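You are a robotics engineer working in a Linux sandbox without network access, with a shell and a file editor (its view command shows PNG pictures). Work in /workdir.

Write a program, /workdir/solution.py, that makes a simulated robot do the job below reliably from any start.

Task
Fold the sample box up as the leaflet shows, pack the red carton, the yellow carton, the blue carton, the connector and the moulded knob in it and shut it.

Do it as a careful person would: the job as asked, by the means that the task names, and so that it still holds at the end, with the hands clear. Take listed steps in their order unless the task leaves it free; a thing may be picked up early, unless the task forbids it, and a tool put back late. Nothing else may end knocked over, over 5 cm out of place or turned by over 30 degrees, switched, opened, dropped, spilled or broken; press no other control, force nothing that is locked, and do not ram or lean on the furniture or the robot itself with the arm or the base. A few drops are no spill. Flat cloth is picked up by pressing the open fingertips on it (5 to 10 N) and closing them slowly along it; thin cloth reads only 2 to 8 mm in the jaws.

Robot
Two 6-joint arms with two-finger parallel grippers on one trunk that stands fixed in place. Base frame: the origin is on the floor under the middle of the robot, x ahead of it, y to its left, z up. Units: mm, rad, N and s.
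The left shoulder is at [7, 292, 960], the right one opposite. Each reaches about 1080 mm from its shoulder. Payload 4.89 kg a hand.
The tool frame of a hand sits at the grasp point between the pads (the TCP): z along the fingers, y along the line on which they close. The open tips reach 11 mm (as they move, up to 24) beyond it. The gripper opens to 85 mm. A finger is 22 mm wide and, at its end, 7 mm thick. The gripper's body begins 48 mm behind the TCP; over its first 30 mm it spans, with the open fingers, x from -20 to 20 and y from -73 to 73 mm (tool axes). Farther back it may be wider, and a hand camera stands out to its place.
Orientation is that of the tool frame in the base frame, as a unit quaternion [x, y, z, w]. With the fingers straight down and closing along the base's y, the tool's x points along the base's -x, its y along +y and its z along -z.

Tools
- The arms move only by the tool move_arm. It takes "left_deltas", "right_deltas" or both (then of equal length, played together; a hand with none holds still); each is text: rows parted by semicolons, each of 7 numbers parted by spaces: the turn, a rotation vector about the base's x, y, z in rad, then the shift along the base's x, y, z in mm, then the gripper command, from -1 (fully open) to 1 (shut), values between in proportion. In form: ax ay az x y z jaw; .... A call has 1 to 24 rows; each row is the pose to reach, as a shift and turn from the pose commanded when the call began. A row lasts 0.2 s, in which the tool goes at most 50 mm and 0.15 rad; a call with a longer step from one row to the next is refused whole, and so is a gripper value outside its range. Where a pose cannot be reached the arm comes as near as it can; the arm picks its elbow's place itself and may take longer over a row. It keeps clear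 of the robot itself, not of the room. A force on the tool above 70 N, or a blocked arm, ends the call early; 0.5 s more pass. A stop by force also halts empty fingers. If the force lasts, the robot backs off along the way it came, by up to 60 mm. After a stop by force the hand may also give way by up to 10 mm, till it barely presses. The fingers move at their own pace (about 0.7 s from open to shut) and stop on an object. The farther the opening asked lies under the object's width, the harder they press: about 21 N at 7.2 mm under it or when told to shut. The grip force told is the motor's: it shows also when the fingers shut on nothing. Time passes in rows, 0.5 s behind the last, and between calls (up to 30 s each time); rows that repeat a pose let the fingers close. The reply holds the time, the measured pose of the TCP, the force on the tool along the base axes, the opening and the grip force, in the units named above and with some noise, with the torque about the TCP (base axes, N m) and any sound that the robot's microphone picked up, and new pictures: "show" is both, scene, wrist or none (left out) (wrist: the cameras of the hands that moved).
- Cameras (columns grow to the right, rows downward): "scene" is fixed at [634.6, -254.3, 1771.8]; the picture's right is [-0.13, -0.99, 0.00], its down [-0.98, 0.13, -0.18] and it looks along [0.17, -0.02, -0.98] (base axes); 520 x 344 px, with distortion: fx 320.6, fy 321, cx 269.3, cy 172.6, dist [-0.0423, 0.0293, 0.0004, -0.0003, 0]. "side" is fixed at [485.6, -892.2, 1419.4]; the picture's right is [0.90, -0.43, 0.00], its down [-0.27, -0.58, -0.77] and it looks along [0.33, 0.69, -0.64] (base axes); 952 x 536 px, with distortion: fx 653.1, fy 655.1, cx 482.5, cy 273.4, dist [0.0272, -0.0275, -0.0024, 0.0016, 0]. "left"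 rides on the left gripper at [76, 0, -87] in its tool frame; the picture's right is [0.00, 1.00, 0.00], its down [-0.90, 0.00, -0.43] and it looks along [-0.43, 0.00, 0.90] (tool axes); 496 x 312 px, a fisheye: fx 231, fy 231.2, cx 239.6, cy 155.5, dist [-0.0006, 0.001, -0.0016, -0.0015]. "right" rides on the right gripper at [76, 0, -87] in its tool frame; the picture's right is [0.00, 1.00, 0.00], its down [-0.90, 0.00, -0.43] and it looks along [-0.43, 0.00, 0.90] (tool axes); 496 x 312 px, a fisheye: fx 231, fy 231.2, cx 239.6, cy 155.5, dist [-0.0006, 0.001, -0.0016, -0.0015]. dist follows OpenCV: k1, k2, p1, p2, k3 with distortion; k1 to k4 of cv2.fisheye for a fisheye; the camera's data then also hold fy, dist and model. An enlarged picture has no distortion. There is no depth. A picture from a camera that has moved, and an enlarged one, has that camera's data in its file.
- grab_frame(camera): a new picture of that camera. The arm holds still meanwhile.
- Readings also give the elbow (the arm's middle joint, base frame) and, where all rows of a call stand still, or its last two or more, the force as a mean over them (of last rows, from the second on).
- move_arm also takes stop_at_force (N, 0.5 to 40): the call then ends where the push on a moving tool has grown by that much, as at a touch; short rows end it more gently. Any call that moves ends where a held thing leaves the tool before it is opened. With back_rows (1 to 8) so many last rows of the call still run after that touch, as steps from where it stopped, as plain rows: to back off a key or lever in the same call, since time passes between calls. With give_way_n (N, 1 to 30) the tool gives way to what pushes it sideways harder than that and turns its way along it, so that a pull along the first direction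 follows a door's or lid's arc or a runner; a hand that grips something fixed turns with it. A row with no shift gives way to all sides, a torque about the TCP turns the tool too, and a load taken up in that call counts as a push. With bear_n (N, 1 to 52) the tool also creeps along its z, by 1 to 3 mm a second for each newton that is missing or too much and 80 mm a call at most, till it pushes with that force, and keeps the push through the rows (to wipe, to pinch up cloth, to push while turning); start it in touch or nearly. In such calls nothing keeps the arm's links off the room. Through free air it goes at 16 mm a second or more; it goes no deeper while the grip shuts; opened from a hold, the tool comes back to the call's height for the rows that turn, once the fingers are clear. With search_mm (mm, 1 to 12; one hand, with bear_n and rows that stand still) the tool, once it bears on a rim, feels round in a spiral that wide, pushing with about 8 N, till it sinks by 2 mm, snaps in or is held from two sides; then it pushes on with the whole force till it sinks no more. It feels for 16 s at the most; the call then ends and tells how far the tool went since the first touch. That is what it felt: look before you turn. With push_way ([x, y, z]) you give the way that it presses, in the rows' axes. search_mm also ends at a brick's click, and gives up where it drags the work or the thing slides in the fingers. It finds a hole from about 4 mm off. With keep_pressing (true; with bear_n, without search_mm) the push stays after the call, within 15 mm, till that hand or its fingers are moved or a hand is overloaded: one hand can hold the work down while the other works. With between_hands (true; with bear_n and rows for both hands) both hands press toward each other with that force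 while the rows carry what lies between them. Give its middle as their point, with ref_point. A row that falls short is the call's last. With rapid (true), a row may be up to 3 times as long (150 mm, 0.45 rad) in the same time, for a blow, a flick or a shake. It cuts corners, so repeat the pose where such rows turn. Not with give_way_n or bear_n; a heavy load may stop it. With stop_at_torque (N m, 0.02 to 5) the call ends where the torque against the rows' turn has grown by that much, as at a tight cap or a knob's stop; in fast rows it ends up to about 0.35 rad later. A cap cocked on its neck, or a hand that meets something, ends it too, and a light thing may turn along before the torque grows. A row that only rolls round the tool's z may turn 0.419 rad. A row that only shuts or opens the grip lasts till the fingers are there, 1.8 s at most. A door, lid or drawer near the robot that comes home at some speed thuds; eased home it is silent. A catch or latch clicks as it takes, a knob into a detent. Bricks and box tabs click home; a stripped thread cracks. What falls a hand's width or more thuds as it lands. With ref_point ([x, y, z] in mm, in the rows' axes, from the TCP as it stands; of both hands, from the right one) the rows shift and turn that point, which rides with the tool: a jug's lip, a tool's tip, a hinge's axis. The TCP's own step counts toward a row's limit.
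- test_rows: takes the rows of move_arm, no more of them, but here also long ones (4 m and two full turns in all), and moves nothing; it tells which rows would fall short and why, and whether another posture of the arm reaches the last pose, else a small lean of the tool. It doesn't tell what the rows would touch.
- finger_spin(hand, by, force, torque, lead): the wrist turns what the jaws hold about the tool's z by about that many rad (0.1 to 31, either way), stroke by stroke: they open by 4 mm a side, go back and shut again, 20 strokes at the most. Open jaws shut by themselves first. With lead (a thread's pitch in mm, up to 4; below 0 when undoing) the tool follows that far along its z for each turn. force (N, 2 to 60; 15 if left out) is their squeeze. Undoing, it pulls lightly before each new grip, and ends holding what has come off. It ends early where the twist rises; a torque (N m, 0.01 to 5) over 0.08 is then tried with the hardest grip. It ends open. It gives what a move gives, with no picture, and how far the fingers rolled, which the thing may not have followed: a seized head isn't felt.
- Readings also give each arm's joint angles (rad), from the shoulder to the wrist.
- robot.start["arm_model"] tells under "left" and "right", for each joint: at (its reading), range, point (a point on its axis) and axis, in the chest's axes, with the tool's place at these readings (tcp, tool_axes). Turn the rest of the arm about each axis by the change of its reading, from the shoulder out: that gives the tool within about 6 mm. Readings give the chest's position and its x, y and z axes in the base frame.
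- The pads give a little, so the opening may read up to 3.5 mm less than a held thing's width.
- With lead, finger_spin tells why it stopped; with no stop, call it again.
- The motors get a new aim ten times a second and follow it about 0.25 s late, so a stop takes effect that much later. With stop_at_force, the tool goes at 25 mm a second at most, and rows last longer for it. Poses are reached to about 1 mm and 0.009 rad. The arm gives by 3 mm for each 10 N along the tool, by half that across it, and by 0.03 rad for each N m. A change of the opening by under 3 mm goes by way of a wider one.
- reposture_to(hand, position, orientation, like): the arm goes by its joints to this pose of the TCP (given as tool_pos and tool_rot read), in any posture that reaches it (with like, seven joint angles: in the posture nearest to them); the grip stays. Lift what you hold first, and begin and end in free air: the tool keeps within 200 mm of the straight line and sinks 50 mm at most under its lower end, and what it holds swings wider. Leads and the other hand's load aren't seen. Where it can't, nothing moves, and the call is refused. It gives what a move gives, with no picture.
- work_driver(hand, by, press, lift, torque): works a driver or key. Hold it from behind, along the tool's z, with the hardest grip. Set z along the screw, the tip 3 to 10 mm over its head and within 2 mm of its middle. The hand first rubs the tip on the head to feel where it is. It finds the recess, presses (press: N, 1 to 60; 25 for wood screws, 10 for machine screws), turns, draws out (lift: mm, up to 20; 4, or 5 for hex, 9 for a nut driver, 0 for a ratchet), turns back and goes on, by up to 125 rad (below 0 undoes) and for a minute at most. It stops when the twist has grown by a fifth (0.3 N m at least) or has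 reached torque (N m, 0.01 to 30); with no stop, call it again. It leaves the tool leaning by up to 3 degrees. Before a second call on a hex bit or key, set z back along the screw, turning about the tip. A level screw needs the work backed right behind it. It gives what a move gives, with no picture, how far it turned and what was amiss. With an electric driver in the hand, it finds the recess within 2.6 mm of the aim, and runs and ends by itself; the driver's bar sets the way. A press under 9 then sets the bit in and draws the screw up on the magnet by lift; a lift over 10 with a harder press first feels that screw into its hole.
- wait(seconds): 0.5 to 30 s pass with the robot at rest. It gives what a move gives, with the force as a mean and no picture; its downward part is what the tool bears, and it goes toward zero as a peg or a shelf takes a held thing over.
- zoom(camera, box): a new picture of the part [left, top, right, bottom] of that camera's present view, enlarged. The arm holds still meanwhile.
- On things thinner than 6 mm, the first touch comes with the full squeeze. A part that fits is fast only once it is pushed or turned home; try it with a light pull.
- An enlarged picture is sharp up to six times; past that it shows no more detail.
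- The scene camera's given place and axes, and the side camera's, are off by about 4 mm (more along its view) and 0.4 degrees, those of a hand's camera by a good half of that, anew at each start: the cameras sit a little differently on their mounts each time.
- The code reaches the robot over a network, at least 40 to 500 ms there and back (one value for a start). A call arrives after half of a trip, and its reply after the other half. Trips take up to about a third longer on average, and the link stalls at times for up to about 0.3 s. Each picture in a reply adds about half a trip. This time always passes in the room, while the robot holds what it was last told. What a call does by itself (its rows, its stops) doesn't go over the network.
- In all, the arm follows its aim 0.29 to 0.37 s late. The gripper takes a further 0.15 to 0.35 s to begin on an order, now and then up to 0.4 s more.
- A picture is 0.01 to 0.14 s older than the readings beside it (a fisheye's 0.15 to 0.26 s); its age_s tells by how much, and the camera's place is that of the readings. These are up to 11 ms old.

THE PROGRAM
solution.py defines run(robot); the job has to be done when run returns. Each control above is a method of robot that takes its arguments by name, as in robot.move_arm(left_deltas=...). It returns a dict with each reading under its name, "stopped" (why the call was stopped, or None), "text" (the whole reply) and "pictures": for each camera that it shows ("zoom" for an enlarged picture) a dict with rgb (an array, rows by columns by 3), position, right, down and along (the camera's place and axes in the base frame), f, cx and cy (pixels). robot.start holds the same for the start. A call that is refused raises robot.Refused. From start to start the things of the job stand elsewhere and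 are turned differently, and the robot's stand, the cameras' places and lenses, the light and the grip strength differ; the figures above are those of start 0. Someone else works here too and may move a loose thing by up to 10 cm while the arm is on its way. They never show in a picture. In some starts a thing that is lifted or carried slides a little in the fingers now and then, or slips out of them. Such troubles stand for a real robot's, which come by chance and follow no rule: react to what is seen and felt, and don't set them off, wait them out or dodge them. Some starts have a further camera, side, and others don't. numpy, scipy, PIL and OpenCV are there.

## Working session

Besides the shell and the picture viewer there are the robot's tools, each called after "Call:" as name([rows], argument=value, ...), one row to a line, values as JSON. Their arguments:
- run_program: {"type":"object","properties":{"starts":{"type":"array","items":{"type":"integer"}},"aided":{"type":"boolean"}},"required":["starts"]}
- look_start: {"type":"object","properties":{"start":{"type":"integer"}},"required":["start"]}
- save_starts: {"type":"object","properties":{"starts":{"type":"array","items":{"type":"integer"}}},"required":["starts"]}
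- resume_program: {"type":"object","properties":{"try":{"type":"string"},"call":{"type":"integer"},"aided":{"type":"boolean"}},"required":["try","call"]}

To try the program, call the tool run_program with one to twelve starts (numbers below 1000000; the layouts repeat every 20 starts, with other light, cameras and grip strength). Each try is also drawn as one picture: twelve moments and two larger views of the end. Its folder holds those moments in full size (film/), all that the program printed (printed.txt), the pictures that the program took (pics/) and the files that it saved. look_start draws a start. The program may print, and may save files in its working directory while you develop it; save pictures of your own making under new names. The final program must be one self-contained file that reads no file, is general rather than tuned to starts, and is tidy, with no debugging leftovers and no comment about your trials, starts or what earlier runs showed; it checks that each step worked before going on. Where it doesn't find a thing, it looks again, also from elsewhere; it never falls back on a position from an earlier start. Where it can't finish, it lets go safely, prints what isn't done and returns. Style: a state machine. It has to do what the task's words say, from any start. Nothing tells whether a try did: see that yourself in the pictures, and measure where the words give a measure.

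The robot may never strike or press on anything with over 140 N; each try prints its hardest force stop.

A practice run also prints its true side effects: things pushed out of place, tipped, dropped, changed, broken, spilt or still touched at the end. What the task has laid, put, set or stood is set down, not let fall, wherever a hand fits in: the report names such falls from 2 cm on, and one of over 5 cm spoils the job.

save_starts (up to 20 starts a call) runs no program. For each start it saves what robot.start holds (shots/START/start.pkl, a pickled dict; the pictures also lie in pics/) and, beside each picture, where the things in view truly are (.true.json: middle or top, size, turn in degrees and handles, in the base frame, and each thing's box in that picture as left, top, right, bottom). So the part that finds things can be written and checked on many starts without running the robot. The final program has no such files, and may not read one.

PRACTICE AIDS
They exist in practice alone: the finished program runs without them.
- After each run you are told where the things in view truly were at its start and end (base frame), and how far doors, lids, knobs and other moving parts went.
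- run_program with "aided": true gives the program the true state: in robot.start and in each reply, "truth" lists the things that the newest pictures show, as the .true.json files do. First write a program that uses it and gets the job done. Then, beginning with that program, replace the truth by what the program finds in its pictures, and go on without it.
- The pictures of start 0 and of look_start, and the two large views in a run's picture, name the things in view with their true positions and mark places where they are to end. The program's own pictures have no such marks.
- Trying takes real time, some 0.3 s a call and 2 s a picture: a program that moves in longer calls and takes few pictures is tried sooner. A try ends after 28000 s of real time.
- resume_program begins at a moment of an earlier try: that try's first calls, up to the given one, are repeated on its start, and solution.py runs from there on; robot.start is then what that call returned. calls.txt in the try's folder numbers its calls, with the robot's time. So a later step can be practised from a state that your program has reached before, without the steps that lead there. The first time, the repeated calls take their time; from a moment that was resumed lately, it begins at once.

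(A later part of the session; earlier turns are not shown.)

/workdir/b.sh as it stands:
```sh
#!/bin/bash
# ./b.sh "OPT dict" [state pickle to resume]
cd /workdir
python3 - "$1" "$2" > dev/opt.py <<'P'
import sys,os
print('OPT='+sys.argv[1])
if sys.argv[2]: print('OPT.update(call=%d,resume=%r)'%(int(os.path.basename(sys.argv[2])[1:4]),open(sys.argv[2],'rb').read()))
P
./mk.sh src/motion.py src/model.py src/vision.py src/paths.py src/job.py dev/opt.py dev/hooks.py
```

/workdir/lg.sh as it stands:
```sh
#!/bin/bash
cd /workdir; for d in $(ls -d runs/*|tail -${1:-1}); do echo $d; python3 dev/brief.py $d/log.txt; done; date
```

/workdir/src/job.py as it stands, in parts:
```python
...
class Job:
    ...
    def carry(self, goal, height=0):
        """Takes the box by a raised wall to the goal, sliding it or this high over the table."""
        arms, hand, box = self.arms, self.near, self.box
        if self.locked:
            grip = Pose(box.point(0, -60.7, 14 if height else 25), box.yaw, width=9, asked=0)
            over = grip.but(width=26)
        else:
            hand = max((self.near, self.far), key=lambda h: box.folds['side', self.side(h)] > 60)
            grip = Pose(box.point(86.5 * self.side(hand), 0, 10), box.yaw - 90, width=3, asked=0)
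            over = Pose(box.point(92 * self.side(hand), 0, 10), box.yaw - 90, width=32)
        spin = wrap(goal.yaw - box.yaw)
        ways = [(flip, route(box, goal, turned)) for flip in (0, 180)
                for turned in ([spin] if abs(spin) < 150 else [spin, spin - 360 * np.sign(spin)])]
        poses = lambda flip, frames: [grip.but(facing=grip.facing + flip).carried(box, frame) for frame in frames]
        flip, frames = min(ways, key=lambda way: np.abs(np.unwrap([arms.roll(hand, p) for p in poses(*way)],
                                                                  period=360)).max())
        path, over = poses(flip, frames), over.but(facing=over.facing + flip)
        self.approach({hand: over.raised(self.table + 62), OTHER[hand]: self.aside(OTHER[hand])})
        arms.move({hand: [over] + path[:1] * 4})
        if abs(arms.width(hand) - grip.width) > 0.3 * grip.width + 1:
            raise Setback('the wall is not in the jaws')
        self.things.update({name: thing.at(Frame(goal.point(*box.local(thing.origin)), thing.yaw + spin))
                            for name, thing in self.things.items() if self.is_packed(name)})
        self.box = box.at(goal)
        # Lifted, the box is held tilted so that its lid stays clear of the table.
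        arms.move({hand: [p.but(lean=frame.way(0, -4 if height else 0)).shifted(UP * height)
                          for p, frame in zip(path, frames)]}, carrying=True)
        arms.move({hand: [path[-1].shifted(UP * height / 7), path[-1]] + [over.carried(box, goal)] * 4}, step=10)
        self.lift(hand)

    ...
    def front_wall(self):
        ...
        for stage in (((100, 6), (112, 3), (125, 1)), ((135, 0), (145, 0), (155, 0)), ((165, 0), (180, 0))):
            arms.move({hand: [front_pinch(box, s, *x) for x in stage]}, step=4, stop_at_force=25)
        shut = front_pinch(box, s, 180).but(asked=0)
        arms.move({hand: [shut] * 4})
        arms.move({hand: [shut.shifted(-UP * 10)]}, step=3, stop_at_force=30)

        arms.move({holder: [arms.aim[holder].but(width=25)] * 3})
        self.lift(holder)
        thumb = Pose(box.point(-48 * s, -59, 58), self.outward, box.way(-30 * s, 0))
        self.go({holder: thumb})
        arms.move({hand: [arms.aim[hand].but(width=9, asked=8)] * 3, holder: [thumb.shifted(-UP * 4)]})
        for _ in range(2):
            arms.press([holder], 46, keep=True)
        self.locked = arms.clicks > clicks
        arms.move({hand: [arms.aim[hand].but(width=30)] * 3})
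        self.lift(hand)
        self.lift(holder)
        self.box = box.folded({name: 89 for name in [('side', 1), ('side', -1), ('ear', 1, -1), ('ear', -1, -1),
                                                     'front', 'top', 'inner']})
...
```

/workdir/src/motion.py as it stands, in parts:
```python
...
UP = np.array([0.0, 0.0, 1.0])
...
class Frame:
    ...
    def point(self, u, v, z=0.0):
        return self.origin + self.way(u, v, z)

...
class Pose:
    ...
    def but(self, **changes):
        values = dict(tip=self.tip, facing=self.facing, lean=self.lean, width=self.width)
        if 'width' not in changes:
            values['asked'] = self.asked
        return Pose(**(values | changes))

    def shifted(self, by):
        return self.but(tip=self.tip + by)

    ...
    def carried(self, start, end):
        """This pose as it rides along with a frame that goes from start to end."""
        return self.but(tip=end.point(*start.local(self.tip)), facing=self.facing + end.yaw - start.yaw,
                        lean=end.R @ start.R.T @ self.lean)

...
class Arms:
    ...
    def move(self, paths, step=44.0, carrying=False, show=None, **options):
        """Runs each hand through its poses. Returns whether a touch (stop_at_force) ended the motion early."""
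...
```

```bash
cd /workdir && ./lg.sh 1; grep -E "^[0-9]" $(ls -d runs/*|tail -1)/log.txt | sed -E 's/the commanded pose.*\|/|/; s/ +/ /g' | cut -c1-230
```

```text
runs/038_start8
front_wall@63 L.73 @69 L.63 <86 heard: click, click> @90 L.68 {end call 91 t261} 
    Ls89 Rs89 LF90 RF90 LB80 RB80 fw89 wt88 iw91
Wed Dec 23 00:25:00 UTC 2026
64 move t 193.5 l p[623.2 -65. 899.4] F[0. 0.6 0. ] w0.0 q6 -40 r p[ 621.4 -281.9 899.2] F[0.1 0.6 0.8] w0.0 q6 -69 | Ls76 Rs77 LF79 RF76 LB80 RB80
65 move t 197.7 l p[ 414.7 159. 1037.1] F[-0.2 -0.5 0.2] w0.0 q6 19 r p[ 610.3 -264.9 801.4] F[-0.3 -0.4 0.3] w32.1 q6 2 | Ls76 Rs77 LF79 RF76 LB80 RB80
66 move t 200.1 r p[ 609. -259.8 750. ] F[ 0.3 -0.7 0.4] w2.9 q6 3 | Ls76 Rs90 LF79 RF76 LB80 RB80
67 move t 201.9 r p[ 681.4 -257.7 749.8] F[-1. -0.6 1.5] w2.9 q6 3 | Ls76 Rs90 LF79 RF76 LB80 RB80
68 move t 203.9 r p[ 681.6 -263.4 749.2] F[-0.5 0.1 -0.3] w31.9 q6 2 | Ls76 Rs81 LF79 RF76 LB80 RB80
69 move t 205.4 r p[ 678.7 -261.5 849.9] F[-0.6 -0.1 0.8] w31.9 q6 3 | Ls76 Rs81 LF79 RF76 LB80 RB80
70 move t 209.0 l p[694.1 -63.8 900.4] F[-0.3 -0.4 -0.2] w0.0 q6 -43 r p[ 696.6 -281.8 900.4] F[ 0.8 0.5 -0.8] w0.0 q6 -69 | Ls76 Rs81 LF79 RF76 LB80 RB80
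71 move t 213.3 l p[693.6 -81.6 799.9] F[0.3 0.2 0.8] w32.1 q6 28 r p[ 507.3 -202.2 746.7] F[-0.3 -0.4 0.4] w0.0 q6 -78 | Ls76 Rs81 LF79 RF76 LB80 RB80
72 move t 215.6 l p[694.8 -89.3 745.3] F[-0.2 0.6 -0.3] w3.0 q6 29 | Ls87 Rs81 LF79 RF76 LB80 RB80
73 move t 217.7 l p[695.1 -89.5 745.1] F[-7.4 4.9 30.7] w3.0 q6 28 | Ls87 Rs81 LF79 RF76 LB80 RB80
74 move t 221.3 r p[ 609.4 -205.4 816. ] F[-1.2 0.6 -0.8] w0.0 q6 -81 | Ls89 Rs76 LF89 RF87 LB80 RB80 fw82 wt7 iw6
75 move t 225.0 r p[ 653.6 -205.1 787.8] F[-3.9 -0.5 10.1] w0.0 q6 -82 | Ls87 Rs77 LF113 RF96 LB80 RB80 fw92 wt27 iw65
76 move t 226.4 r p[ 632.8 -205.5 785.6] F[-0.3 0.4 4.4] w44.3 q6 -82 | Ls87 Rs78 LF90 RF95 LB80 RB80 fw91 wt32 iw66
77 move t 228.5 r p[ 634.9 -205.6 774.3] F[-0.7 -2.4 14.2] w34.9 q6 -82 | Ls87 Rs80 LF90 RF92 LB80 RB80 fw91 wt25 iw92
78 move t 230.6 r p[ 630.3 -205.4 767.7] F[-3.3 -3.2 19.6] w26.3 q6 -82 | Ls87 Rs82 LF89 RF89 LB80 RB80 fw89 wt26 iw109
79 move t 231.9 r p[ 627.9 -205.2 764.4] F[ 7.5 -1.7 19. ] w21.2 q6 -82 | Ls87 Rs84 LF90 RF89 LB80 RB80 fw89 wt32 iw116
80 move t 234.4 r p[ 622.2 -205.1 757.6] F[-0.3 -1.8 7. ] w9.2 q6 -82 | Ls87 Rs87 LF90 RF90 LB80 RB80 fw91 wt56 iw122
81 move t 236.0 r p[ 622.3 -205.1 757.3] F[-7. -2.5 27.9] w9.2 q6 -82 | Ls87 Rs87 LF90 RF90 LB80 RB80 fw91 wt59 iw120
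82 move t 237.9 l p[696.1 -89.2 740.6] F[-1.7 2.8 22.5] w27.3 q6 28 | Ls87 Rs87 LF90 RF90 LB80 RB80 fw91 wt60 iw119
83 move t 240.2 l p[693.2 -89.8 831.2] F[0.3 0.2 0.5] w25.2 q6 28 | Ls88 Rs87 LF90 RF90 LB80 RB80 fw91 wt61 iw119
84 move t 242.9 l p[ 623.5 -126.7 796.6] F[-0.2 -0.3 -0.5] w0.1 q6 28 | Ls88 Rs88 LF90 RF90 LB80 RB80 fw91 wt61 iw119
85 move t 247.5 l p[ 623.3 -125.1 796.4] F[ 0.6 -0.2 0.8] w0.1 q6 29 r p[ 623.1 -205.1 757.2] F[0.6 0.2 0.4] w9.6 q6 -82 | Ls87 Rs87 LF90 RF90 LB80 RB80 fw91 wt58 iw120
86 move t 249.5 l p[ 625.1 -125.3 784.4] F[-5.7 1.6 38.7] w0.1 q6 28 heard: click, click | Ls89 Rs89 LF90 RF90 LB80 RB80 fw91 wt85 iw96
87 move t 251.6 l p[ 625.3 -125.4 784.1] F[-6.6 3. 47.4] w0.1 q6 28 | Ls89 Rs89 LF90 RF90 LB80 RB80 fw91 wt88 iw92
88 move t 253.9 r p[ 623. -204.9 743.5] F[ 0.5 -0.4 0.9] w30.2 q6 -82 | Ls89 Rs89 LF90 RF90 LB80 RB80 fw91 wt89 iw91
89 move t 255.4 r p[ 621.4 -205. 847.6] F[ 0. -0.4 -0.3] w30.2 q6 -82 | Ls89 Rs89 LF90 RF90 LB80 RB80 fw91 wt90 iw91
90 move t 256.6 l p[ 622.6 -125.9 816.8] F[ 0.6 0. -0.2] w0.1 q6 29 | Ls89 Rs89 LF90 RF90 LB80 RB80 fw89 wt88 iw91
91 move t 261.4 l p[738.5 -64.3 898.5] F[-0.3 -0.8 -0.9] w0.1 q6 -44 r p[ 739.3 -280.7 901.8] F[-0.1 0.6 0.4] w0.0 q6 -69 | Ls89 Rs89 LF90 RF90 LB80 RB80 fw89 wt88 iw91
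```

```bash
cd /workdir && python3 - <<'E'
p='src/job.py'; s=open(p).read()
s=s.replace("arms.move({hand: [path[-1].shifted(UP * height / 7), path[-1]] + [over.carried(box, goal)] * 4}, step=10)","arms.move({hand: [path[-1].shifted(UP * height / 7), path[-1]] + [path[-1].but(width=over.width)] * 4}, step=10)")
s=s.replace("arms.move({hand: [arms.aim[hand].but(width=9, asked=8)] * 3, holder: [thumb.shifted(-UP * 4)]})","arms.move({hand: [arms.aim[hand].but(width=9, asked=8)] * 2})").replace("box.point(-48 * s, -59, 58)","box.point(-48 * s, -59, 56)")
open(p,'w').write(s)
E
./b.sh "dict(help=1,setbacks=3)"
```

```text
(no output)
```

Call:
run_program(starts=[0,14,2,15,13,19], aided=true)

```text
start 0: the program ran to its end; ended at 556 s after 190 calls; force stops 0; side effects: none; picture: runs/039_start0/film.png
truly, at the start (base frame, mm): sample box middle [735.0, -280.0, 741.0], turned -48.0 degrees; red carton middle [841.0, -471.0, 748.0], turned -70.0 degrees; sample box inside top [736.0, -279.0, 743.0], turned -48.0 degrees; yellow carton middle [671.0, -488.0, 748.0], turned -176.0 degrees; blue carton middle [935.0, -546.0, 748.0], turned 10.0 degrees; connector middle [775.0, 39.0, 748.0], turned 12.0 degrees; moulded knob middle [749.0, -26.0, 748.0], turned -133.0 degrees; sample box inner wall middle [637.0, -369.0, 741.0], turned to 0.0 degrees (shut 90.0, open 0.0); sample box wall top middle [654.0, -353.0, 741.0], turned to -0.0 degrees (shut 90.0, open 0.0); sample box front wall middle [672.0, -337.0, 741.0], turned to -0.0 degrees (shut 90.0, open 0.0); sample box left front ear middle [599.0, -259.0, 741.0], turned to -0.0 degrees (shut 90.0, open 0.0); sample box right front ear middle [743.0, -418.0, 741.0], turned to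 -0.0 degrees (shut 90.0, open 0.0); sample box left side middle [663.0, -201.0, 741.0], turned to 0.0 degrees (shut 90.0, open 0.0); sample box right side middle [807.0, -360.0, 741.0], turned to 0.0 degrees (shut 90.0, open 0.0); sample box left back ear middle [726.0, -145.0, 741.0], turned to 0.0 degrees (shut 90.0, open 0.0); sample box left lid wing middle [794.0, -96.0, 741.0], turned to 0.0 degrees (shut 90.0, open 0.0)
truly, at the end (base frame, mm): sample box middle [759.0, -195.0, 741.0], turned 86.0 degrees; red carton middle [841.0, -471.0, 748.0], turned -70.0 degrees; sample box inside top [757.0, -195.0, 743.0], turned 86.0 degrees; yellow carton middle [671.0, -488.0, 748.0], turned -176.0 degrees; blue carton middle [935.0, -546.0, 748.0], turned 10.0 degrees; connector middle [775.0, 39.0, 748.0], turned 12.0 degrees; moulded knob middle [749.0, -26.0, 748.0], turned -133.0 degrees; sample box right lid wing middle [642.0, -105.0, 814.0], turned to 88.1 degrees (shut 90.0, open 0.0); sample box wall top middle [819.0, -199.0, 783.0], turned to 82.2 degrees (shut 90.0, open 0.0); sample box inner wall middle [816.0, -199.0, 763.0], turned to 96.7 degrees (shut 90.0, open 0.0); sample box left side middle [753.0, -282.0, 762.0], turned to 88.4 degrees (shut 90.0, open 0.0); sample box lid flap middle [598.0, -185.0, 870.0], turned to 41.4 degrees (shut 90.0, open 0.0); sample box left front ear middle [815.0, -261.0, 763.0], turned to 89.8 degrees (shut 90.0, open 0.0); sample box front wall middle [823.0, -200.0, 762.0], turned to 89.3 degrees (shut 90.0, open 0.0); sample box left lid wing middle [631.0, -271.0, 813.0], turned to 83.4 degrees (shut 90.0, open 0.0); sample box left back ear middle [690.0, -255.0, 763.0], turned to 80.3 degrees (shut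 90.0, open 0.0)
truly, parts that move: sample box inner wall turns from 90 (shut) to 0 (open) degrees: 0 at the start, 0 to 121.9 on the way, 96.7 at the end; sample box wall top turns from 90 (shut) to 0 (open) degrees: -0 at the start, -0 to 89.7 on the way, 82.2 at the end; sample box front wall turns from 90 (shut) to 0 (open) degrees: -0 at the start, -0.1 to 91.5 on the way, 89.3 at the end; sample box left front ear turns from 90 (shut) to 0 (open) degrees: -0 at the start, -0.2 to 139.4 on the way, 89.8 at the end; sample box right front ear turns from 90 (shut) to 0 (open) degrees: -0 at the start, -9.4 to 139.5 on the way, 89.8 at the end; sample box left side turns from 90 (shut) to 0 (open) degrees: 0 at the start, -0.1 to 134.2 on the way, 88.4 at the end; sample box right side turns from 90 (shut) to 0 (open) degrees: 0 at the start, 0 to 138.8 on the way, 88.5 at the end; sample box left back ear turns from 90 (shut) to 0 (open) degrees: 0 at the start, -0.2 to 143 on the way, 80.3 at the end
Not done: raising the back wall, packing the things, shutting the lid.

start 14: the program ran to its end; ended at 525 s after 189 calls; force stops 0; side effects: none; picture: runs/039_start14/film.png
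truly, at the start (base frame, mm): sample box middle [822.0, -231.0, 741.0], turned -36.0 degrees; red carton middle [697.0, -441.0, 748.0], turned -159.0 degrees; sample box inside top [823.0, -229.0, 743.0], turned -36.0 degrees; yellow carton middle [805.0, -445.0, 748.0], turned -19.0 degrees; blue carton middle [1017.0, -347.0, 748.0], turned -9.0 degrees; connector middle [780.0, 104.0, 748.0], turned -172.0 degrees; moulded knob middle [773.0, 41.0, 748.0], turned -132.0 degrees; sample box inner wall middle [744.0, -337.0, 741.0], turned to 0.0 degrees (shut 90.0, open 0.0); sample box wall top middle [758.0, -318.0, 741.0], turned to 0.0 degrees (shut 90.0, open 0.0); sample box front wall middle [772.0, -299.0, 741.0], turned to -0.0 degrees (shut 90.0, open 0.0); sample box left front ear middle [685.0, -237.0, 741.0], turned to 0.0 degrees (shut 90.0, open 0.0); sample box right front ear middle [858.0, -363.0, 741.0], turned to -0.0 degrees (shut 90.0, open 0.0); sample box left back ear middle [786.0, -100.0, 741.0], turned to 0.0 degrees (shut 90.0, open 0.0); sample box left side middle [736.0, -167.0, 741.0], turned to 0.0 degrees (shut 90.0, open 0.0); sample box left lid wing middle [842.0, -39.0, 741.0], turned to 0.0 degrees (shut 90.0, open 0.0)
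truly, at the end (base frame, mm): sample box middle [758.0, -172.0, 741.0], turned 87.0 degrees; red carton middle [697.0, -441.0, 748.0], turned -159.0 degrees; sample box inside top [757.0, -172.0, 743.0], turned 87.0 degrees; yellow carton middle [805.0, -445.0, 748.0], turned -19.0 degrees; blue carton middle [1017.0, -347.0, 748.0], turned -9.0 degrees; connector middle [780.0, 104.0, 748.0], turned -172.0 degrees; moulded knob middle [773.0, 41.0, 748.0], turned -132.0 degrees; sample box right lid wing middle [638.0, -82.0, 810.0], turned to 87.0 degrees (shut 90.0, open 0.0); sample box wall top middle [819.0, -176.0, 783.0], turned to 82.0 degrees (shut 90.0, open 0.0); sample box lid flap middle [593.0, -162.0, 864.0], turned to 45.4 degrees (shut 90.0, open 0.0); sample box inner wall middle [815.0, -176.0, 763.0], turned to 96.9 degrees (shut 90.0, open 0.0); sample box left side middle [753.0, -259.0, 762.0], turned to 88.8 degrees (shut 90.0, open 0.0); sample box left front ear middle [816.0, -237.0, 762.0], turned to 89.5 degrees (shut 90.0, open 0.0); sample box front wall middle [823.0, -176.0, 762.0], turned to 89.3 degrees (shut 90.0, open 0.0); sample box left lid wing middle [628.0, -248.0, 810.0], turned to 83.9 degrees (shut 90.0, open 0.0); sample box left back ear middle [690.0, -232.0, 762.0], turned to 80.7 degrees (shut 90.0, open 0.0)
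truly, parts that move: sample box inner wall turns from 90 (shut) to 0 (open) degrees: 0 at the start, 0 to 121.7 on the way, 96.9 at the end; sample box wall top turns from 90 (shut) to 0 (open) degrees: 0 at the start, 0 to 89.6 on the way, 82 at the end; sample box front wall turns from 90 (shut) to 0 (open) degrees: -0 at the start, -0 to 91.7 on the way, 89.3 at the end; sample box left front ear turns from 90 (shut) to 0 (open) degrees: 0 at the start, -3.5 to 143.9 on the way, 89.5 at the end; sample box right front ear turns from 90 (shut) to 0 (open) degrees: -0 at the start, -5.4 to 137.1 on the way, 89.8 at the end; sample box left back ear turns from 90 (shut) to 0 (open) degrees: 0 at the start, -3.5 to 145.1 on the way, 80.7 at the end; sample box left side turns from 90 (shut) to 0 (open) degrees: 0 at the start, -0.1 to 136 on the way, 88.8 at the end; sample box left lid wing turns from 90 (shut) to 0 (open) degrees: 0 at the start, 0 to 149.5 on the way, 83.9 at the end
Not done: raising the back wall, packing the things, shutting the lid.

start 2: the program ran to its end; ended at 104 s after 39 calls; force stops 0; side effects: none; picture: runs/039_start2/film.png
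truly, at the start (base frame, mm): sample box middle [653.0, 363.0, 741.0], turned -25.0 degrees; red carton middle [876.0, 150.0, 748.0], turned -112.0 degrees; sample box inside top [654.0, 365.0, 743.0], turned -25.0 degrees; yellow carton middle [916.0, 305.0, 748.0], turned -161.0 degrees; blue carton middle [835.0, 339.0, 748.0], turned 31.0 degrees; connector middle [505.0, 520.0, 748.0], turned -82.0 degrees; moulded knob middle [565.0, 613.0, 748.0], turned 91.0 degrees; sample box inner wall middle [598.0, 243.0, 741.0], turned to -0.0 degrees (shut 90.0, open 0.0); sample box left side middle [556.0, 409.0, 741.0], turned to 0.0 degrees (shut 90.0, open 0.0); sample box wall top middle [608.0, 265.0, 741.0], turned to -0.0 degrees (shut 90.0, open 0.0); sample box left front ear middle [520.0, 330.0, 741.0], turned to -0.0 degrees (shut 90.0, open 0.0); sample box left back ear middle [592.0, 485.0, 741.0], turned to 0.0 degrees (shut 90.0, open 0.0); sample box front wall middle [618.0, 286.0, 741.0], turned to -0.0 degrees (shut 90.0, open 0.0); sample box left lid wing middle [636.0, 556.0, 741.0], turned to 0.0 degrees (shut 90.0, open 0.0); black thumb nut middle [352.0, 796.0, 754.0], turned -135.0 degrees; sample box right front ear middle [714.0, 240.0, 741.0], turned to -0.0 degrees (shut 90.0, open 0.0)
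truly, at the end (base frame, mm): sample box middle [562.0, 295.0, 742.0], turned -43.0 degrees; red carton middle [876.0, 150.0, 748.0], turned -112.0 degrees; sample box inside top [563.0, 296.0, 743.0], turned -43.0 degrees; yellow carton middle [916.0, 305.0, 748.0], turned -161.0 degrees; blue carton middle [835.0, 339.0, 748.0], turned 31.0 degrees; connector middle [505.0, 520.0, 748.0], turned -82.0 degrees; moulded knob middle [565.0, 613.0, 748.0], turned 91.0 degrees; sample box back wall middle [620.0, 357.0, 742.0], turned to -0.0 degrees (shut 90.0, open 0.0); sample box right side middle [641.0, 222.0, 742.0], turned to 0.0 degrees (shut 90.0, open 0.0); sample box right back ear middle [698.0, 284.0, 742.0], turned to 0.8 degrees (shut 90.0, open 0.0); sample box left side middle [483.0, 367.0, 742.0], turned to -0.0 degrees (shut 90.0, open 0.0); sample box left front ear middle [425.0, 304.0, 742.0], turned to 0.2 degrees (shut 90.0, open 0.0); sample box front wall middle [505.0, 232.0, 741.0], turned to -0.1 degrees (shut 90.0, open 0.0); sample box right front ear middle [583.0, 159.0, 742.0], turned to 0.3 degrees (shut 90.0, open 0.0); sample box lid middle [674.0, 416.0, 742.0], turned to -0.0 degrees (shut 90.0, open 0.0); sample box wall top middle [489.0, 215.0, 741.0], turned to -0.0 degrees (shut 90.0, open 0.0)
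truly, parts that move: sample box inner wall turns from 90 (shut) to 0 (open) degrees: -0 at the start, -0 to -0 on the way, -0 at the end; sample box left side turns from 90 (shut) to 0 (open) degrees: 0 at the start, -0.1 to 0 on the way, -0 at the end; sample box wall top turns from 90 (shut) to 0 (open) degrees: -0 at the start, -0 to -0 on the way, -0 at the end; sample box left front ear turns from 90 (shut) to 0 (open) degrees: -0 at the start, -0 to 0.2 on the way, 0.2 at the end; sample box left back ear turns from 90 (shut) to 0 (open) degrees: 0 at the start, 0 to 0.7 on the way, 0.7 at the end; sample box front wall turns from 90 (shut) to 0 (open) degrees: -0 at the start, -0.1 to -0 on the way, -0.1 at the end; sample box left lid wing turns from 90 (shut) to 0 (open) degrees: 0 at the start, 0 to 0 on the way, -0 at the end; sample box right front ear turns from 90 (shut) to 0 (open) degrees: -0 at the start, -0 to 0.3 on the way, 0.3 at the end
Trouble in raising the sides: a pose is out of reach
Trouble in raising the sides: a pose is out of reach
Trouble in raising the sides: a pose is out of reach

start 15: the program ran to its end; ended at 135 s after 51 calls; force stops 0; side effects: none; picture: runs/039_start15/film.png
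truly, at the start (base frame, mm): sample box middle [799.0, -242.0, 741.0], turned -119.0 degrees; red carton middle [737.0, -418.0, 748.0], turned -24.0 degrees; sample box inside top [800.0, -243.0, 743.0], turned -119.0 degrees; yellow carton middle [652.0, -357.0, 748.0], turned 73.0 degrees; blue carton middle [840.0, -514.0, 748.0], turned 97.0 degrees; connector middle [834.0, -25.0, 748.0], turned -126.0 degrees; moulded knob middle [708.0, -45.0, 748.0], turned -101.0 degrees; sample box inner wall middle [684.0, -177.0, 741.0], turned to 0.0 degrees (shut 90.0, open 0.0); sample box wall top middle [704.0, -189.0, 741.0], turned to -0.0 degrees (shut 90.0, open 0.0); sample box left front ear middle [776.0, -106.0, 741.0], turned to -0.0 degrees (shut 90.0, open 0.0); sample box front wall middle [725.0, -201.0, 741.0], turned to -0.0 degrees (shut 90.0, open 0.0); sample box right front ear middle [671.0, -293.0, 741.0], turned to -0.0 degrees (shut 90.0, open 0.0); sample box right side middle [747.0, -335.0, 741.0], turned to 0.0 degrees (shut 90.0, open 0.0); sample box left side middle [851.0, -148.0, 741.0], turned to 0.0 degrees (shut 90.0, open 0.0); sample box right back ear middle [820.0, -376.0, 741.0], turned to 0.0 degrees (shut 90.0, open 0.0)
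truly, at the end (base frame, mm): sample box middle [606.0, -214.0, 742.0], turned -93.0 degrees; red carton middle [737.0, -418.0, 748.0], turned -24.0 degrees; sample box inside top [608.0, -214.0, 743.0], turned -93.0 degrees; yellow carton middle [646.0, -430.0, 748.0], turned 73.0 degrees; blue carton middle [840.0, -514.0, 748.0], turned 97.0 degrees; connector middle [834.0, -25.0, 748.0], turned -126.0 degrees; moulded knob middle [708.0, -45.0, 748.0], turned -101.0 degrees; sample box right front ear middle [515.0, -317.0, 742.0], turned to 0.8 degrees (shut 90.0, open 0.0); sample box right side middle [601.0, -321.0, 742.0], turned to -0.0 degrees (shut 90.0, open 0.0); sample box left side middle [611.0, -107.0, 742.0], turned to -0.0 degrees (shut 90.0, open 0.0); sample box left back ear middle [695.0, -112.0, 742.0], turned to 0.6 degrees (shut 90.0, open 0.0); sample box back wall middle [691.0, -218.0, 742.0], turned to -0.0 degrees (shut 90.0, open 0.0); sample box right back ear middle [685.0, -325.0, 742.0], turned to 1.0 degrees (shut 90.0, open 0.0); sample box left front ear middle [525.0, -103.0, 742.0], turned to 0.2 degrees (shut 90.0, open 0.0); sample box front wall middle [521.0, -210.0, 741.0], turned to -0.0 degrees (shut 90.0, open 0.0); sample box left lid wing middle [777.0, -125.0, 742.0], turned to 0.0 degrees (shut 90.0, open 0.0)
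truly, parts that move: sample box inner wall turns from 90 (shut) to 0 (open) degrees: 0 at the start, 0 to 0 on the way, -0 at the end; sample box wall top turns from 90 (shut) to 0 (open) degrees: -0 at the start, -0 to -0 on the way, -0 at the end; sample box left front ear turns from 90 (shut) to 0 (open) degrees: -0 at the start, -0.1 to 0.2 on the way, 0.2 at the end; sample box front wall turns from 90 (shut) to 0 (open) degrees: -0 at the start, -0 to 0.1 on the way, -0 at the end; sample box right front ear turns from 90 (shut) to 0 (open) degrees: -0 at the start, -0 to 0.8 on the way, 0.8 at the end; sample box right side turns from 90 (shut) to 0 (open) degrees: 0 at the start, -0.1 to 0 on the way, -0 at the end; sample box left side turns from 90 (shut) to 0 (open) degrees: 0 at the start, 0 to 0 on the way, -0 at the end; sample box right back ear turns from 90 (shut) to 0 (open) degrees: 0 at the start, 0 to 1 on the way, 1 at the end
Trouble in raising the sides: stopped in row 18 (right hand): the arm was blocked (forearm on something outside); the commanded pose is now the measured one
Trouble in letting go: stopped in row 3 (right hand): the arm was blocked; the commanded pose is now the measured one
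Trouble in raising the sides: stopped in row 17 (right hand): the arm was blocked; the commanded pose is now the measured one
Trouble in letting go: stopped in row 3 (right hand): the arm was blocked; the commanded pose is now the measured one
Trouble in raising the sides: stopped in row 17 (right hand): the arm was blocked; the commanded pose is now the measured one
Trouble in letting go: stopped in row 3 (right hand): the arm was blocked (forearm on something outside); the commanded pose is now the measured one

start 13: the program ran to its end; ended at 492 s after 172 calls; force stops 0; side effects: none; picture: runs/039_start13/film.png
truly, at the start (base frame, mm): sample box middle [741.0, -268.0, 741.0], turned -83.0 degrees; red carton middle [785.0, -449.0, 748.0], turned -39.0 degrees; sample box inside top [743.0, -267.0, 743.0], turned -83.0 degrees; yellow carton middle [858.0, -424.0, 748.0], turned 36.0 degrees; blue carton middle [965.0, -403.0, 748.0], turned -79.0 degrees; connector middle [730.0, -20.0, 748.0], turned 37.0 degrees; moulded knob middle [801.0, 34.0, 748.0], turned 103.0 degrees; sample box right front ear middle [669.0, -384.0, 741.0], turned to -0.0 degrees (shut 90.0, open 0.0); sample box right side middle [755.0, -374.0, 741.0], turned to 0.0 degrees (shut 90.0, open 0.0); sample box inner wall middle [610.0, -284.0, 741.0], turned to -0.0 degrees (shut 90.0, open 0.0); sample box wall top middle [633.0, -281.0, 741.0], turned to -0.0 degrees (shut 90.0, open 0.0); sample box front wall middle [657.0, -278.0, 741.0], turned to -0.0 degrees (shut 90.0, open 0.0); sample box left front ear middle [642.0, -172.0, 741.0], turned to -0.0 degrees (shut 90.0, open 0.0); sample box left side middle [728.0, -161.0, 741.0],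 turned to 0.0 degrees (shut 90.0, open 0.0); sample box right back ear middle [838.0, -363.0, 741.0], turned to 0.0 degrees (shut 90.0, open 0.0); black thumb nut middle [812.0, 314.0, 754.0], turned 180.0 degrees
truly, at the end (base frame, mm): sample box middle [760.0, -193.0, 741.0], turned 89.0 degrees; red carton middle [740.0, -145.0, 751.0], turned 89.0 degrees; sample box inside top [758.0, -193.0, 743.0], turned 89.0 degrees; yellow carton middle [740.0, -193.0, 751.0], turned 89.0 degrees; blue carton middle [965.0, -403.0, 748.0], turned -79.0 degrees; connector middle [730.0, -20.0, 748.0], turned 37.0 degrees; moulded knob middle [801.0, 34.0, 748.0], turned 103.0 degrees; sample box left front ear middle [819.0, -256.0, 763.0], turned to 89.5 degrees (shut 90.0, open 0.0); sample box left side middle [758.0, -280.0, 762.0], turned to 88.7 degrees (shut 90.0, open 0.0); sample box wall top middle [821.0, -194.0, 783.0], turned to 86.3 degrees (shut 90.0, open 0.0); sample box front wall middle [824.0, -194.0, 762.0], turned to 89.3 degrees (shut 90.0, open 0.0); sample box inner wall middle [817.0, -194.0, 763.0], turned to 92.7 degrees (shut 90.0, open 0.0); box leaflet middle [1121.0, -132.0, 887.0], turned -89.0 degrees; sample box left back ear middle [695.0, -256.0, 762.0], turned to 83.7 degrees (shut 90.0, open 0.0); sample box right front ear middle [822.0, -133.0, 763.0], turned to 89.5 degrees (shut 90.0, open 0.0); sample box left lid wing middle [628.0, -272.0, 821.0], turned to 90.7 degrees (shut 90.0, open 0.0)
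truly, parts that move: sample box right front ear turns from 90 (shut) to 0 (open) degrees: -0 at the start, -6.6 to 139.9 on the way, 89.5 at the end; sample box right side turns from 90 (shut) to 0 (open) degrees: 0 at the start, 0 to 137.5 on the way, 88.7 at the end; sample box inner wall turns from 90 (shut) to 0 (open) degrees: -0 at the start, -0 to 122.4 on the way, 92.7 at the end; sample box wall top turns from 90 (shut) to 0 (open) degrees: -0 at the start, -0 to 89.9 on the way, 86.3 at the end; sample box front wall turns from 90 (shut) to 0 (open) degrees: -0 at the start, -0.2 to 91.5 on the way, 89.3 at the end; sample box left front ear turns from 90 (shut) to 0 (open) degrees: -0 at the start, -2.6 to 141.8 on the way, 89.5 at the end; sample box left side turns from 90 (shut) to 0 (open) degrees: 0 at the start, -0.2 to 135.6 on the way, 88.7 at the end; sample box right back ear turns from 90 (shut) to 0 (open) degrees: 0 at the start, -6.6 to 143.4 on the way, 83.7 at the end
Trouble in packing the things: a pose is out of reach
Trouble in packing the things: a pose is out of reach
Trouble in packing the things: a pose is out of reach

start 19: the program ran to its end; ended at 165 s after 62 calls; force stops 0; side effects: sb box on the floor; picture: runs/039_start19/film.png
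truly, at the start (base frame, mm): sample box middle [759.0, -222.0, 741.0], turned -117.0 degrees; red carton middle [872.0, -517.0, 748.0], turned 36.0 degrees; sample box inside top [761.0, -223.0, 743.0], turned -117.0 degrees; yellow carton middle [784.0, -484.0, 748.0], turned -94.0 degrees; blue carton middle [972.0, -502.0, 748.0], turned -1.0 degrees; connector middle [912.0, -39.0, 748.0], turned -151.0 degrees; moulded knob middle [832.0, -61.0, 748.0], turned -173.0 degrees; sample box right front ear middle [634.0, -278.0, 741.0], turned to -0.0 degrees (shut 90.0, open 0.0); sample box right side middle [711.0, -318.0, 741.0], turned to 0.0 degrees (shut 90.0, open 0.0); sample box left front ear middle [731.0, -88.0, 741.0], turned to -0.0 degrees (shut 90.0, open 0.0); sample box inner wall middle [642.0, -162.0, 741.0], turned to 0.0 degrees (shut 90.0, open 0.0); sample box wall top middle [662.0, -173.0, 741.0], turned to -0.0 degrees (shut 90.0, open 0.0); sample box front wall middle [684.0, -184.0, 741.0], turned to -0.0 degrees (shut 90.0, open 0.0); black thumb nut middle [812.0, 264.0, 754.0], turned 180.0 degrees
truly, at the end (base frame, mm): sample box middle [362.0, -207.0, 2.0], turned -75.0 degrees; red carton middle [872.0, -517.0, 748.0], turned 36.0 degrees; sample box inside top [360.0, -208.0, 0.0], turned -75.0 degrees; yellow carton middle [784.0, -484.0, 748.0], turned -94.0 degrees; blue carton middle [972.0, -502.0, 748.0], turned -1.0 degrees; connector middle [912.0, -39.0, 748.0], turned -151.0 degrees; moulded knob middle [832.0, -61.0, 748.0], turned -173.0 degrees
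truly, parts that move: sample box right front ear turns from 90 (shut) to 0 (open) degrees: -0 at the start, -0 to 0.8 on the way, 0.7 at the end; sample box right side turns from 90 (shut) to 0 (open) degrees: 0 at the start, -1.2 to 0.1 on the way, -1.2 at the end; sample box left front ear turns from 90 (shut) to 0 (open) degrees: -0 at the start, -0 to 0.8 on the way, 0.7 at the end; sample box inner wall turns from 90 (shut) to 0 (open) degrees: 0 at the start, 0 to 0 on the way, -0 at the end; sample box wall top turns from 90 (shut) to 0 (open) degrees: -0 at the start, -0 to -0 on the way, -0 at the end; sample box front wall turns from 90 (shut) to 0 (open) degrees: -0 at the start, -0 to -0 on the way, -0 at the end; sample box back wall turns from 90 (shut) to 0 (open) degrees: -0 at the start, -1 to -0 on the way, -0 at the end; sample box left side turns from 90 (shut) to 0 (open) degrees: 0 at the start, -0.2 to 0 on the way, -0.2 at the end
Trouble in raising the sides: nothing bears the hand where it presses
Trouble in raising the sides: nothing bears the hand where it presses
Trouble in raising the sides: nothing bears the hand where it presses
```

```bash
cd /workdir && ./lg.sh 6
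```

```text
runs/039_start0
find@0
calibrate@7 q0.75 err [ 0.1 -0.5] -0.4
make_room@12
sides@17 L.09(v18 -24.8 -18.6 -17.8) {HELP pose} @23 L.05(v20 -10. -11.8 -13.3) {HELP pose} @29 L.62 @35 L.57 @43 L.50(v26 -0.6 -0.9 -0.0) @51 L.59
ears@52 @62 L.54 @73 L.55
front_wall@74 @79 L.49(v34 -0.1 -0.5 -0.1) <89 stopped in row 2 (right hand): the held thing left the tool> <97 heard: click, click> @101 L.55
turn_round@102 @108 L.48(v38 -0.8 0.3 -0.6)
lid_flaps@110 @117 L.63 @125 L.49(v42 -1. 0. -0.6) G(v43 q0.34 [ 0.1 -0.5] ok [ 1. -0.]) @133 L.56
back_wall@134 @142 L.53 G(v47 q0.25 [-0.1 -0.6] ok [-0.1 -1.3]) @151 L.53 G(v49 q0.32 [-1.9 1.4] ok [-0.4 -1.7]) @157 L.58 G(v51 q0.19 [-1.2 -1.3] the box has moved [ 0.5 -1.9]) @166 L.38(v52 -0.3 2.3 -0.8) {HELP folds {'back': np.float64(16.30776824285097), 'lid': 42.6}} G(v53 q0.20 [-0.5 -1.4] the box has moved [ 0.3 -2.2]) @175 L.37(v54 -0.2 2.2 -0.4) {HELP folds {'back': np.float64(16.49973492806302), 'lid': 43.2}} @181 L.48(v56 -0.2 2.1 -0.1) G(v57 q0.25 [-0.3 -1.5] ok [ 0.2 -2.1]) {end call 190 t556} 
    Ls88 Rs88 LF90 RF90 LB80 RB82 fw89 wt82 iw97 lid81 tk41 Lw83 Rw88
runs/039_start13
find@0
calibrate@7 q0.75 err [ 0.4 -0.9] 0.1
make_room@12
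sides@17 L.07(v18 -4.3 -28.2 -1.5) {HELP pose} @23 L.64 @31 L.60 @39 L.60
ears@40 @50 L.65 @61 L.62
front_wall@62 @67 L.58 <84 heard: click, click> @88 L.58
turn_round@89 @95 L.65
lid_flaps@97 @104 L.68 @112 L.63 G(v39 q0.32 [ 0.1 -0.9] ok [-0.4 -0.5]) @120 L.62
back_wall@121 @129 L.63(v42 0.2 3.3 -0.1) {HELP pose}
pack@130 @141 L.63(v48 0.2 3.5 -0.1) {HELP pose} @153 L.61(v54 0.3 3.4 -0.0) {HELP pose} <157 right hand out of reach, approached as far as the arm can: row 10 (row 10: joint 3 at its end (1 is at the shoulder); short by 4.0> {SETBACK Setback('a pose is out of reach') [1468, 1274, 1213, 814, 241]} @158 L.63(v57 0.1 3.5 -0.1) {HELP pose} <162 right hand out of reach, approached as far as the arm can: row 10 (row 10: joint 3 at its end (1 is at the shoulder); short by 3.0> {SETBACK Setback('a pose is out of reach') [1468, 1274, 1213, 814, 241]} @163 L.62(v60 0.1 3.4 -0.3) {HELP pose} <167 right hand out of reach, approached as far as the arm can: row 10 (row 10: joint 3 at its end (1 is at the shoulder); short by 3.0> {SETBACK Setback('a pose is out of reach') [1468, 1274, 1213, 814, 241]} @168 L.59(v63 0.1 3.6 -0.2) {HELP pose} <172 right hand out of reach, approached as far as the arm can: row 10 (row 10: joint 3 at its end (1 is at the shoulder); short by 5.0> {SETBACK Setback('a pose is out of reach') [1468, 1274, 1213, 814, 241]} {end call 172 t492} 
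    Ls89 Rs89 LF90 RF90 LB84 RB84 fw89 wt86 iw93 lid6 tk40 Lw91 Rw89
runs/039_start14
find@0
calibrate@6 q0.71 err [ 0.1 -0.2] -0.1
make_room@11
sides@16 L.09(v18 -25.4 -18.4 -17.6) {HELP pose} @22 L.04(v20 -10.7 -17.1 -13.4) {HELP pose} @28 L.71 @34 L.63 @42 L.62 @50 L.59
ears@51 @61 L.61 @72 L.60
front_wall@73 @78 L.65 <86 stopped in row 6 (right hand): the held thing left the tool> <96 heard: click, click> @100 L.62
turn_round@101 @107 L.63
lid_flaps@109 @116 L.65 @124 L.64 @132 L.57
back_wall@133 @141 L.69 G(v47 q0.34 [-0.1 -0.3] ok [-0.2 -1.6]) @150 L.67(v48 0.1 2.7 -0.6) @156 L.67 @165 L.67(v52 0.2 2.1 0.3) G(v53 q0.32 [-1. -0.5] ok [-0.3 -2.1]) @174 L.66(v54 -0.3 2.3 -0.1) @180 L.67(v56 0.6 2.6 -0.1) G(v57 q0.31 [-0.5 -0.6] ok [-0.6 -2.6]) {end call 189 t525} 
    Ls89 Rs88 LF90 RF90 LB81 RB90 fw89 wt82 iw97 lid84 tk45 Lw84 Rw87
runs/039_start15
find@0
calibrate@6 q0.73 err [ 0.1 -0.1] 0.1
make_room@11 @21
sides@26 L.06(v21 2.2 -19.9 10.8) {HELP pose} @32 L.76 @38 L.67 <40 stopped in row 18 (right hand): the arm was blocked (forearm on something outside)> {SETBACK Setback('stopped in row 18 (right hand): the arm was blocked (forearm on something outside); the commanded pose is now the measured one') [1468, 1070} <42 stopped in row 3 (right hand): the arm was blocked> @42 <43 the right forearm leant on something, up to 18 N stops so far: 2> L.68 <44 stopped in row 17 (right hand): the arm was blocked> {SETBACK Setback('stopped in row 17 (right hand): the arm was blocked; the commanded pose is now the measured one') [1468, 1070, 1055, 1424, 814, 241]} <46 stopped in row 3 (right hand): the arm was blocked> @46 <47 the right forearm leant on something, up to 8 N stops so far: 4> L.78 <48 stopped in row 17 (right hand): the arm was blocked> {SETBACK Setback('stopped in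 row 17 (right hand): the arm was blocked; the commanded pose is now the measured one') [1468, 1070, 1055, 1424, 814, 241]} <49 the right forearm leant on something, up to 16 N stops so far: 5> <50 stopped in row 3 (right hand): the arm was blocked (forearm on something outside)> @50 <51 stopped in row 3 (right hand): the arm was blocked> {SETBACK Setback('stopped in row 3 (right hand): the arm was blocked; the commanded pose is now the measured one') [1468, 1064, 867, 814, 241]} {end call 51 t134} 
   
runs/039_start19
find@0
calibrate@6 q0.79 err [0.2 0.1] 0.1
make_room@12
sides@17 L.08(v18 -0.5 -65.5 -2.0) {HELP pose} @25 L.15(v20 0.3 -19.7 0.3) {HELP pose} {SETBACK Setback('nothing bears the hand where it presses') [1468, 1068, 1038, 993, 251]} @35 L.77 {SETBACK Setback('nothing bears the hand where it presses') [1468, 1068, 1038, 993, 251]} @45 L.73 {SETBACK Setback('nothing bears the hand where it presses') [1468, 1068, 1038, 993, 251]} <53 heard: thud> @55 L.00(v26 -37.7 210. -40.6) {HELP pose} G(v27 q0.00 [ 0.1 -0.1] the box has moved [0. 0.]) {SETBACK Setback('nothing bears the hand where it presses') [1468, 1068, 1038, 993, 251]} {end call 62 t165} 
   
runs/039_start2
find@0
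calibrate@7 q0.76 err [-0.6 -0.5] -0.1
make_room@13
sides@19 L.66 @25 L.78 <27 left hand out of reach, approached as far as the arm can: row 12 (row 12: the arm would meet the robot's body; short by 5.0 mm and> {SETBACK Setback('a pose is out of reach') [1468, 1070, 1055, 1424, 814, 241]} @29 L.73 <31 left hand out of reach, approached as far as the arm can: row 12 (row 12: the arm would meet the robot's body; short by 5.0 mm and> {SETBACK Setback('a pose is out of reach') [1468, 1070, 1055, 1424, 814, 241]} @33 L.80 <35 left hand out of reach, approached as far as the arm can: row 11 (row 11: the arm would meet the robot's body; short by 5.0 mm and> {SETBACK Setback('a pose is out of reach') [1468, 1070, 1055, 1424, 814, 241]} @37 L.74 <39 left hand out of reach, approached as far as the arm can: row 12 (row 12: the arm would meet the robot's body; short by 5.0 mm and> {SETBACK Setback('a pose is out of reach') [1468, 1070, 1055, 1424, 814, 241]} {end call 39 t103} 
   
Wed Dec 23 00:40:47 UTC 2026
```

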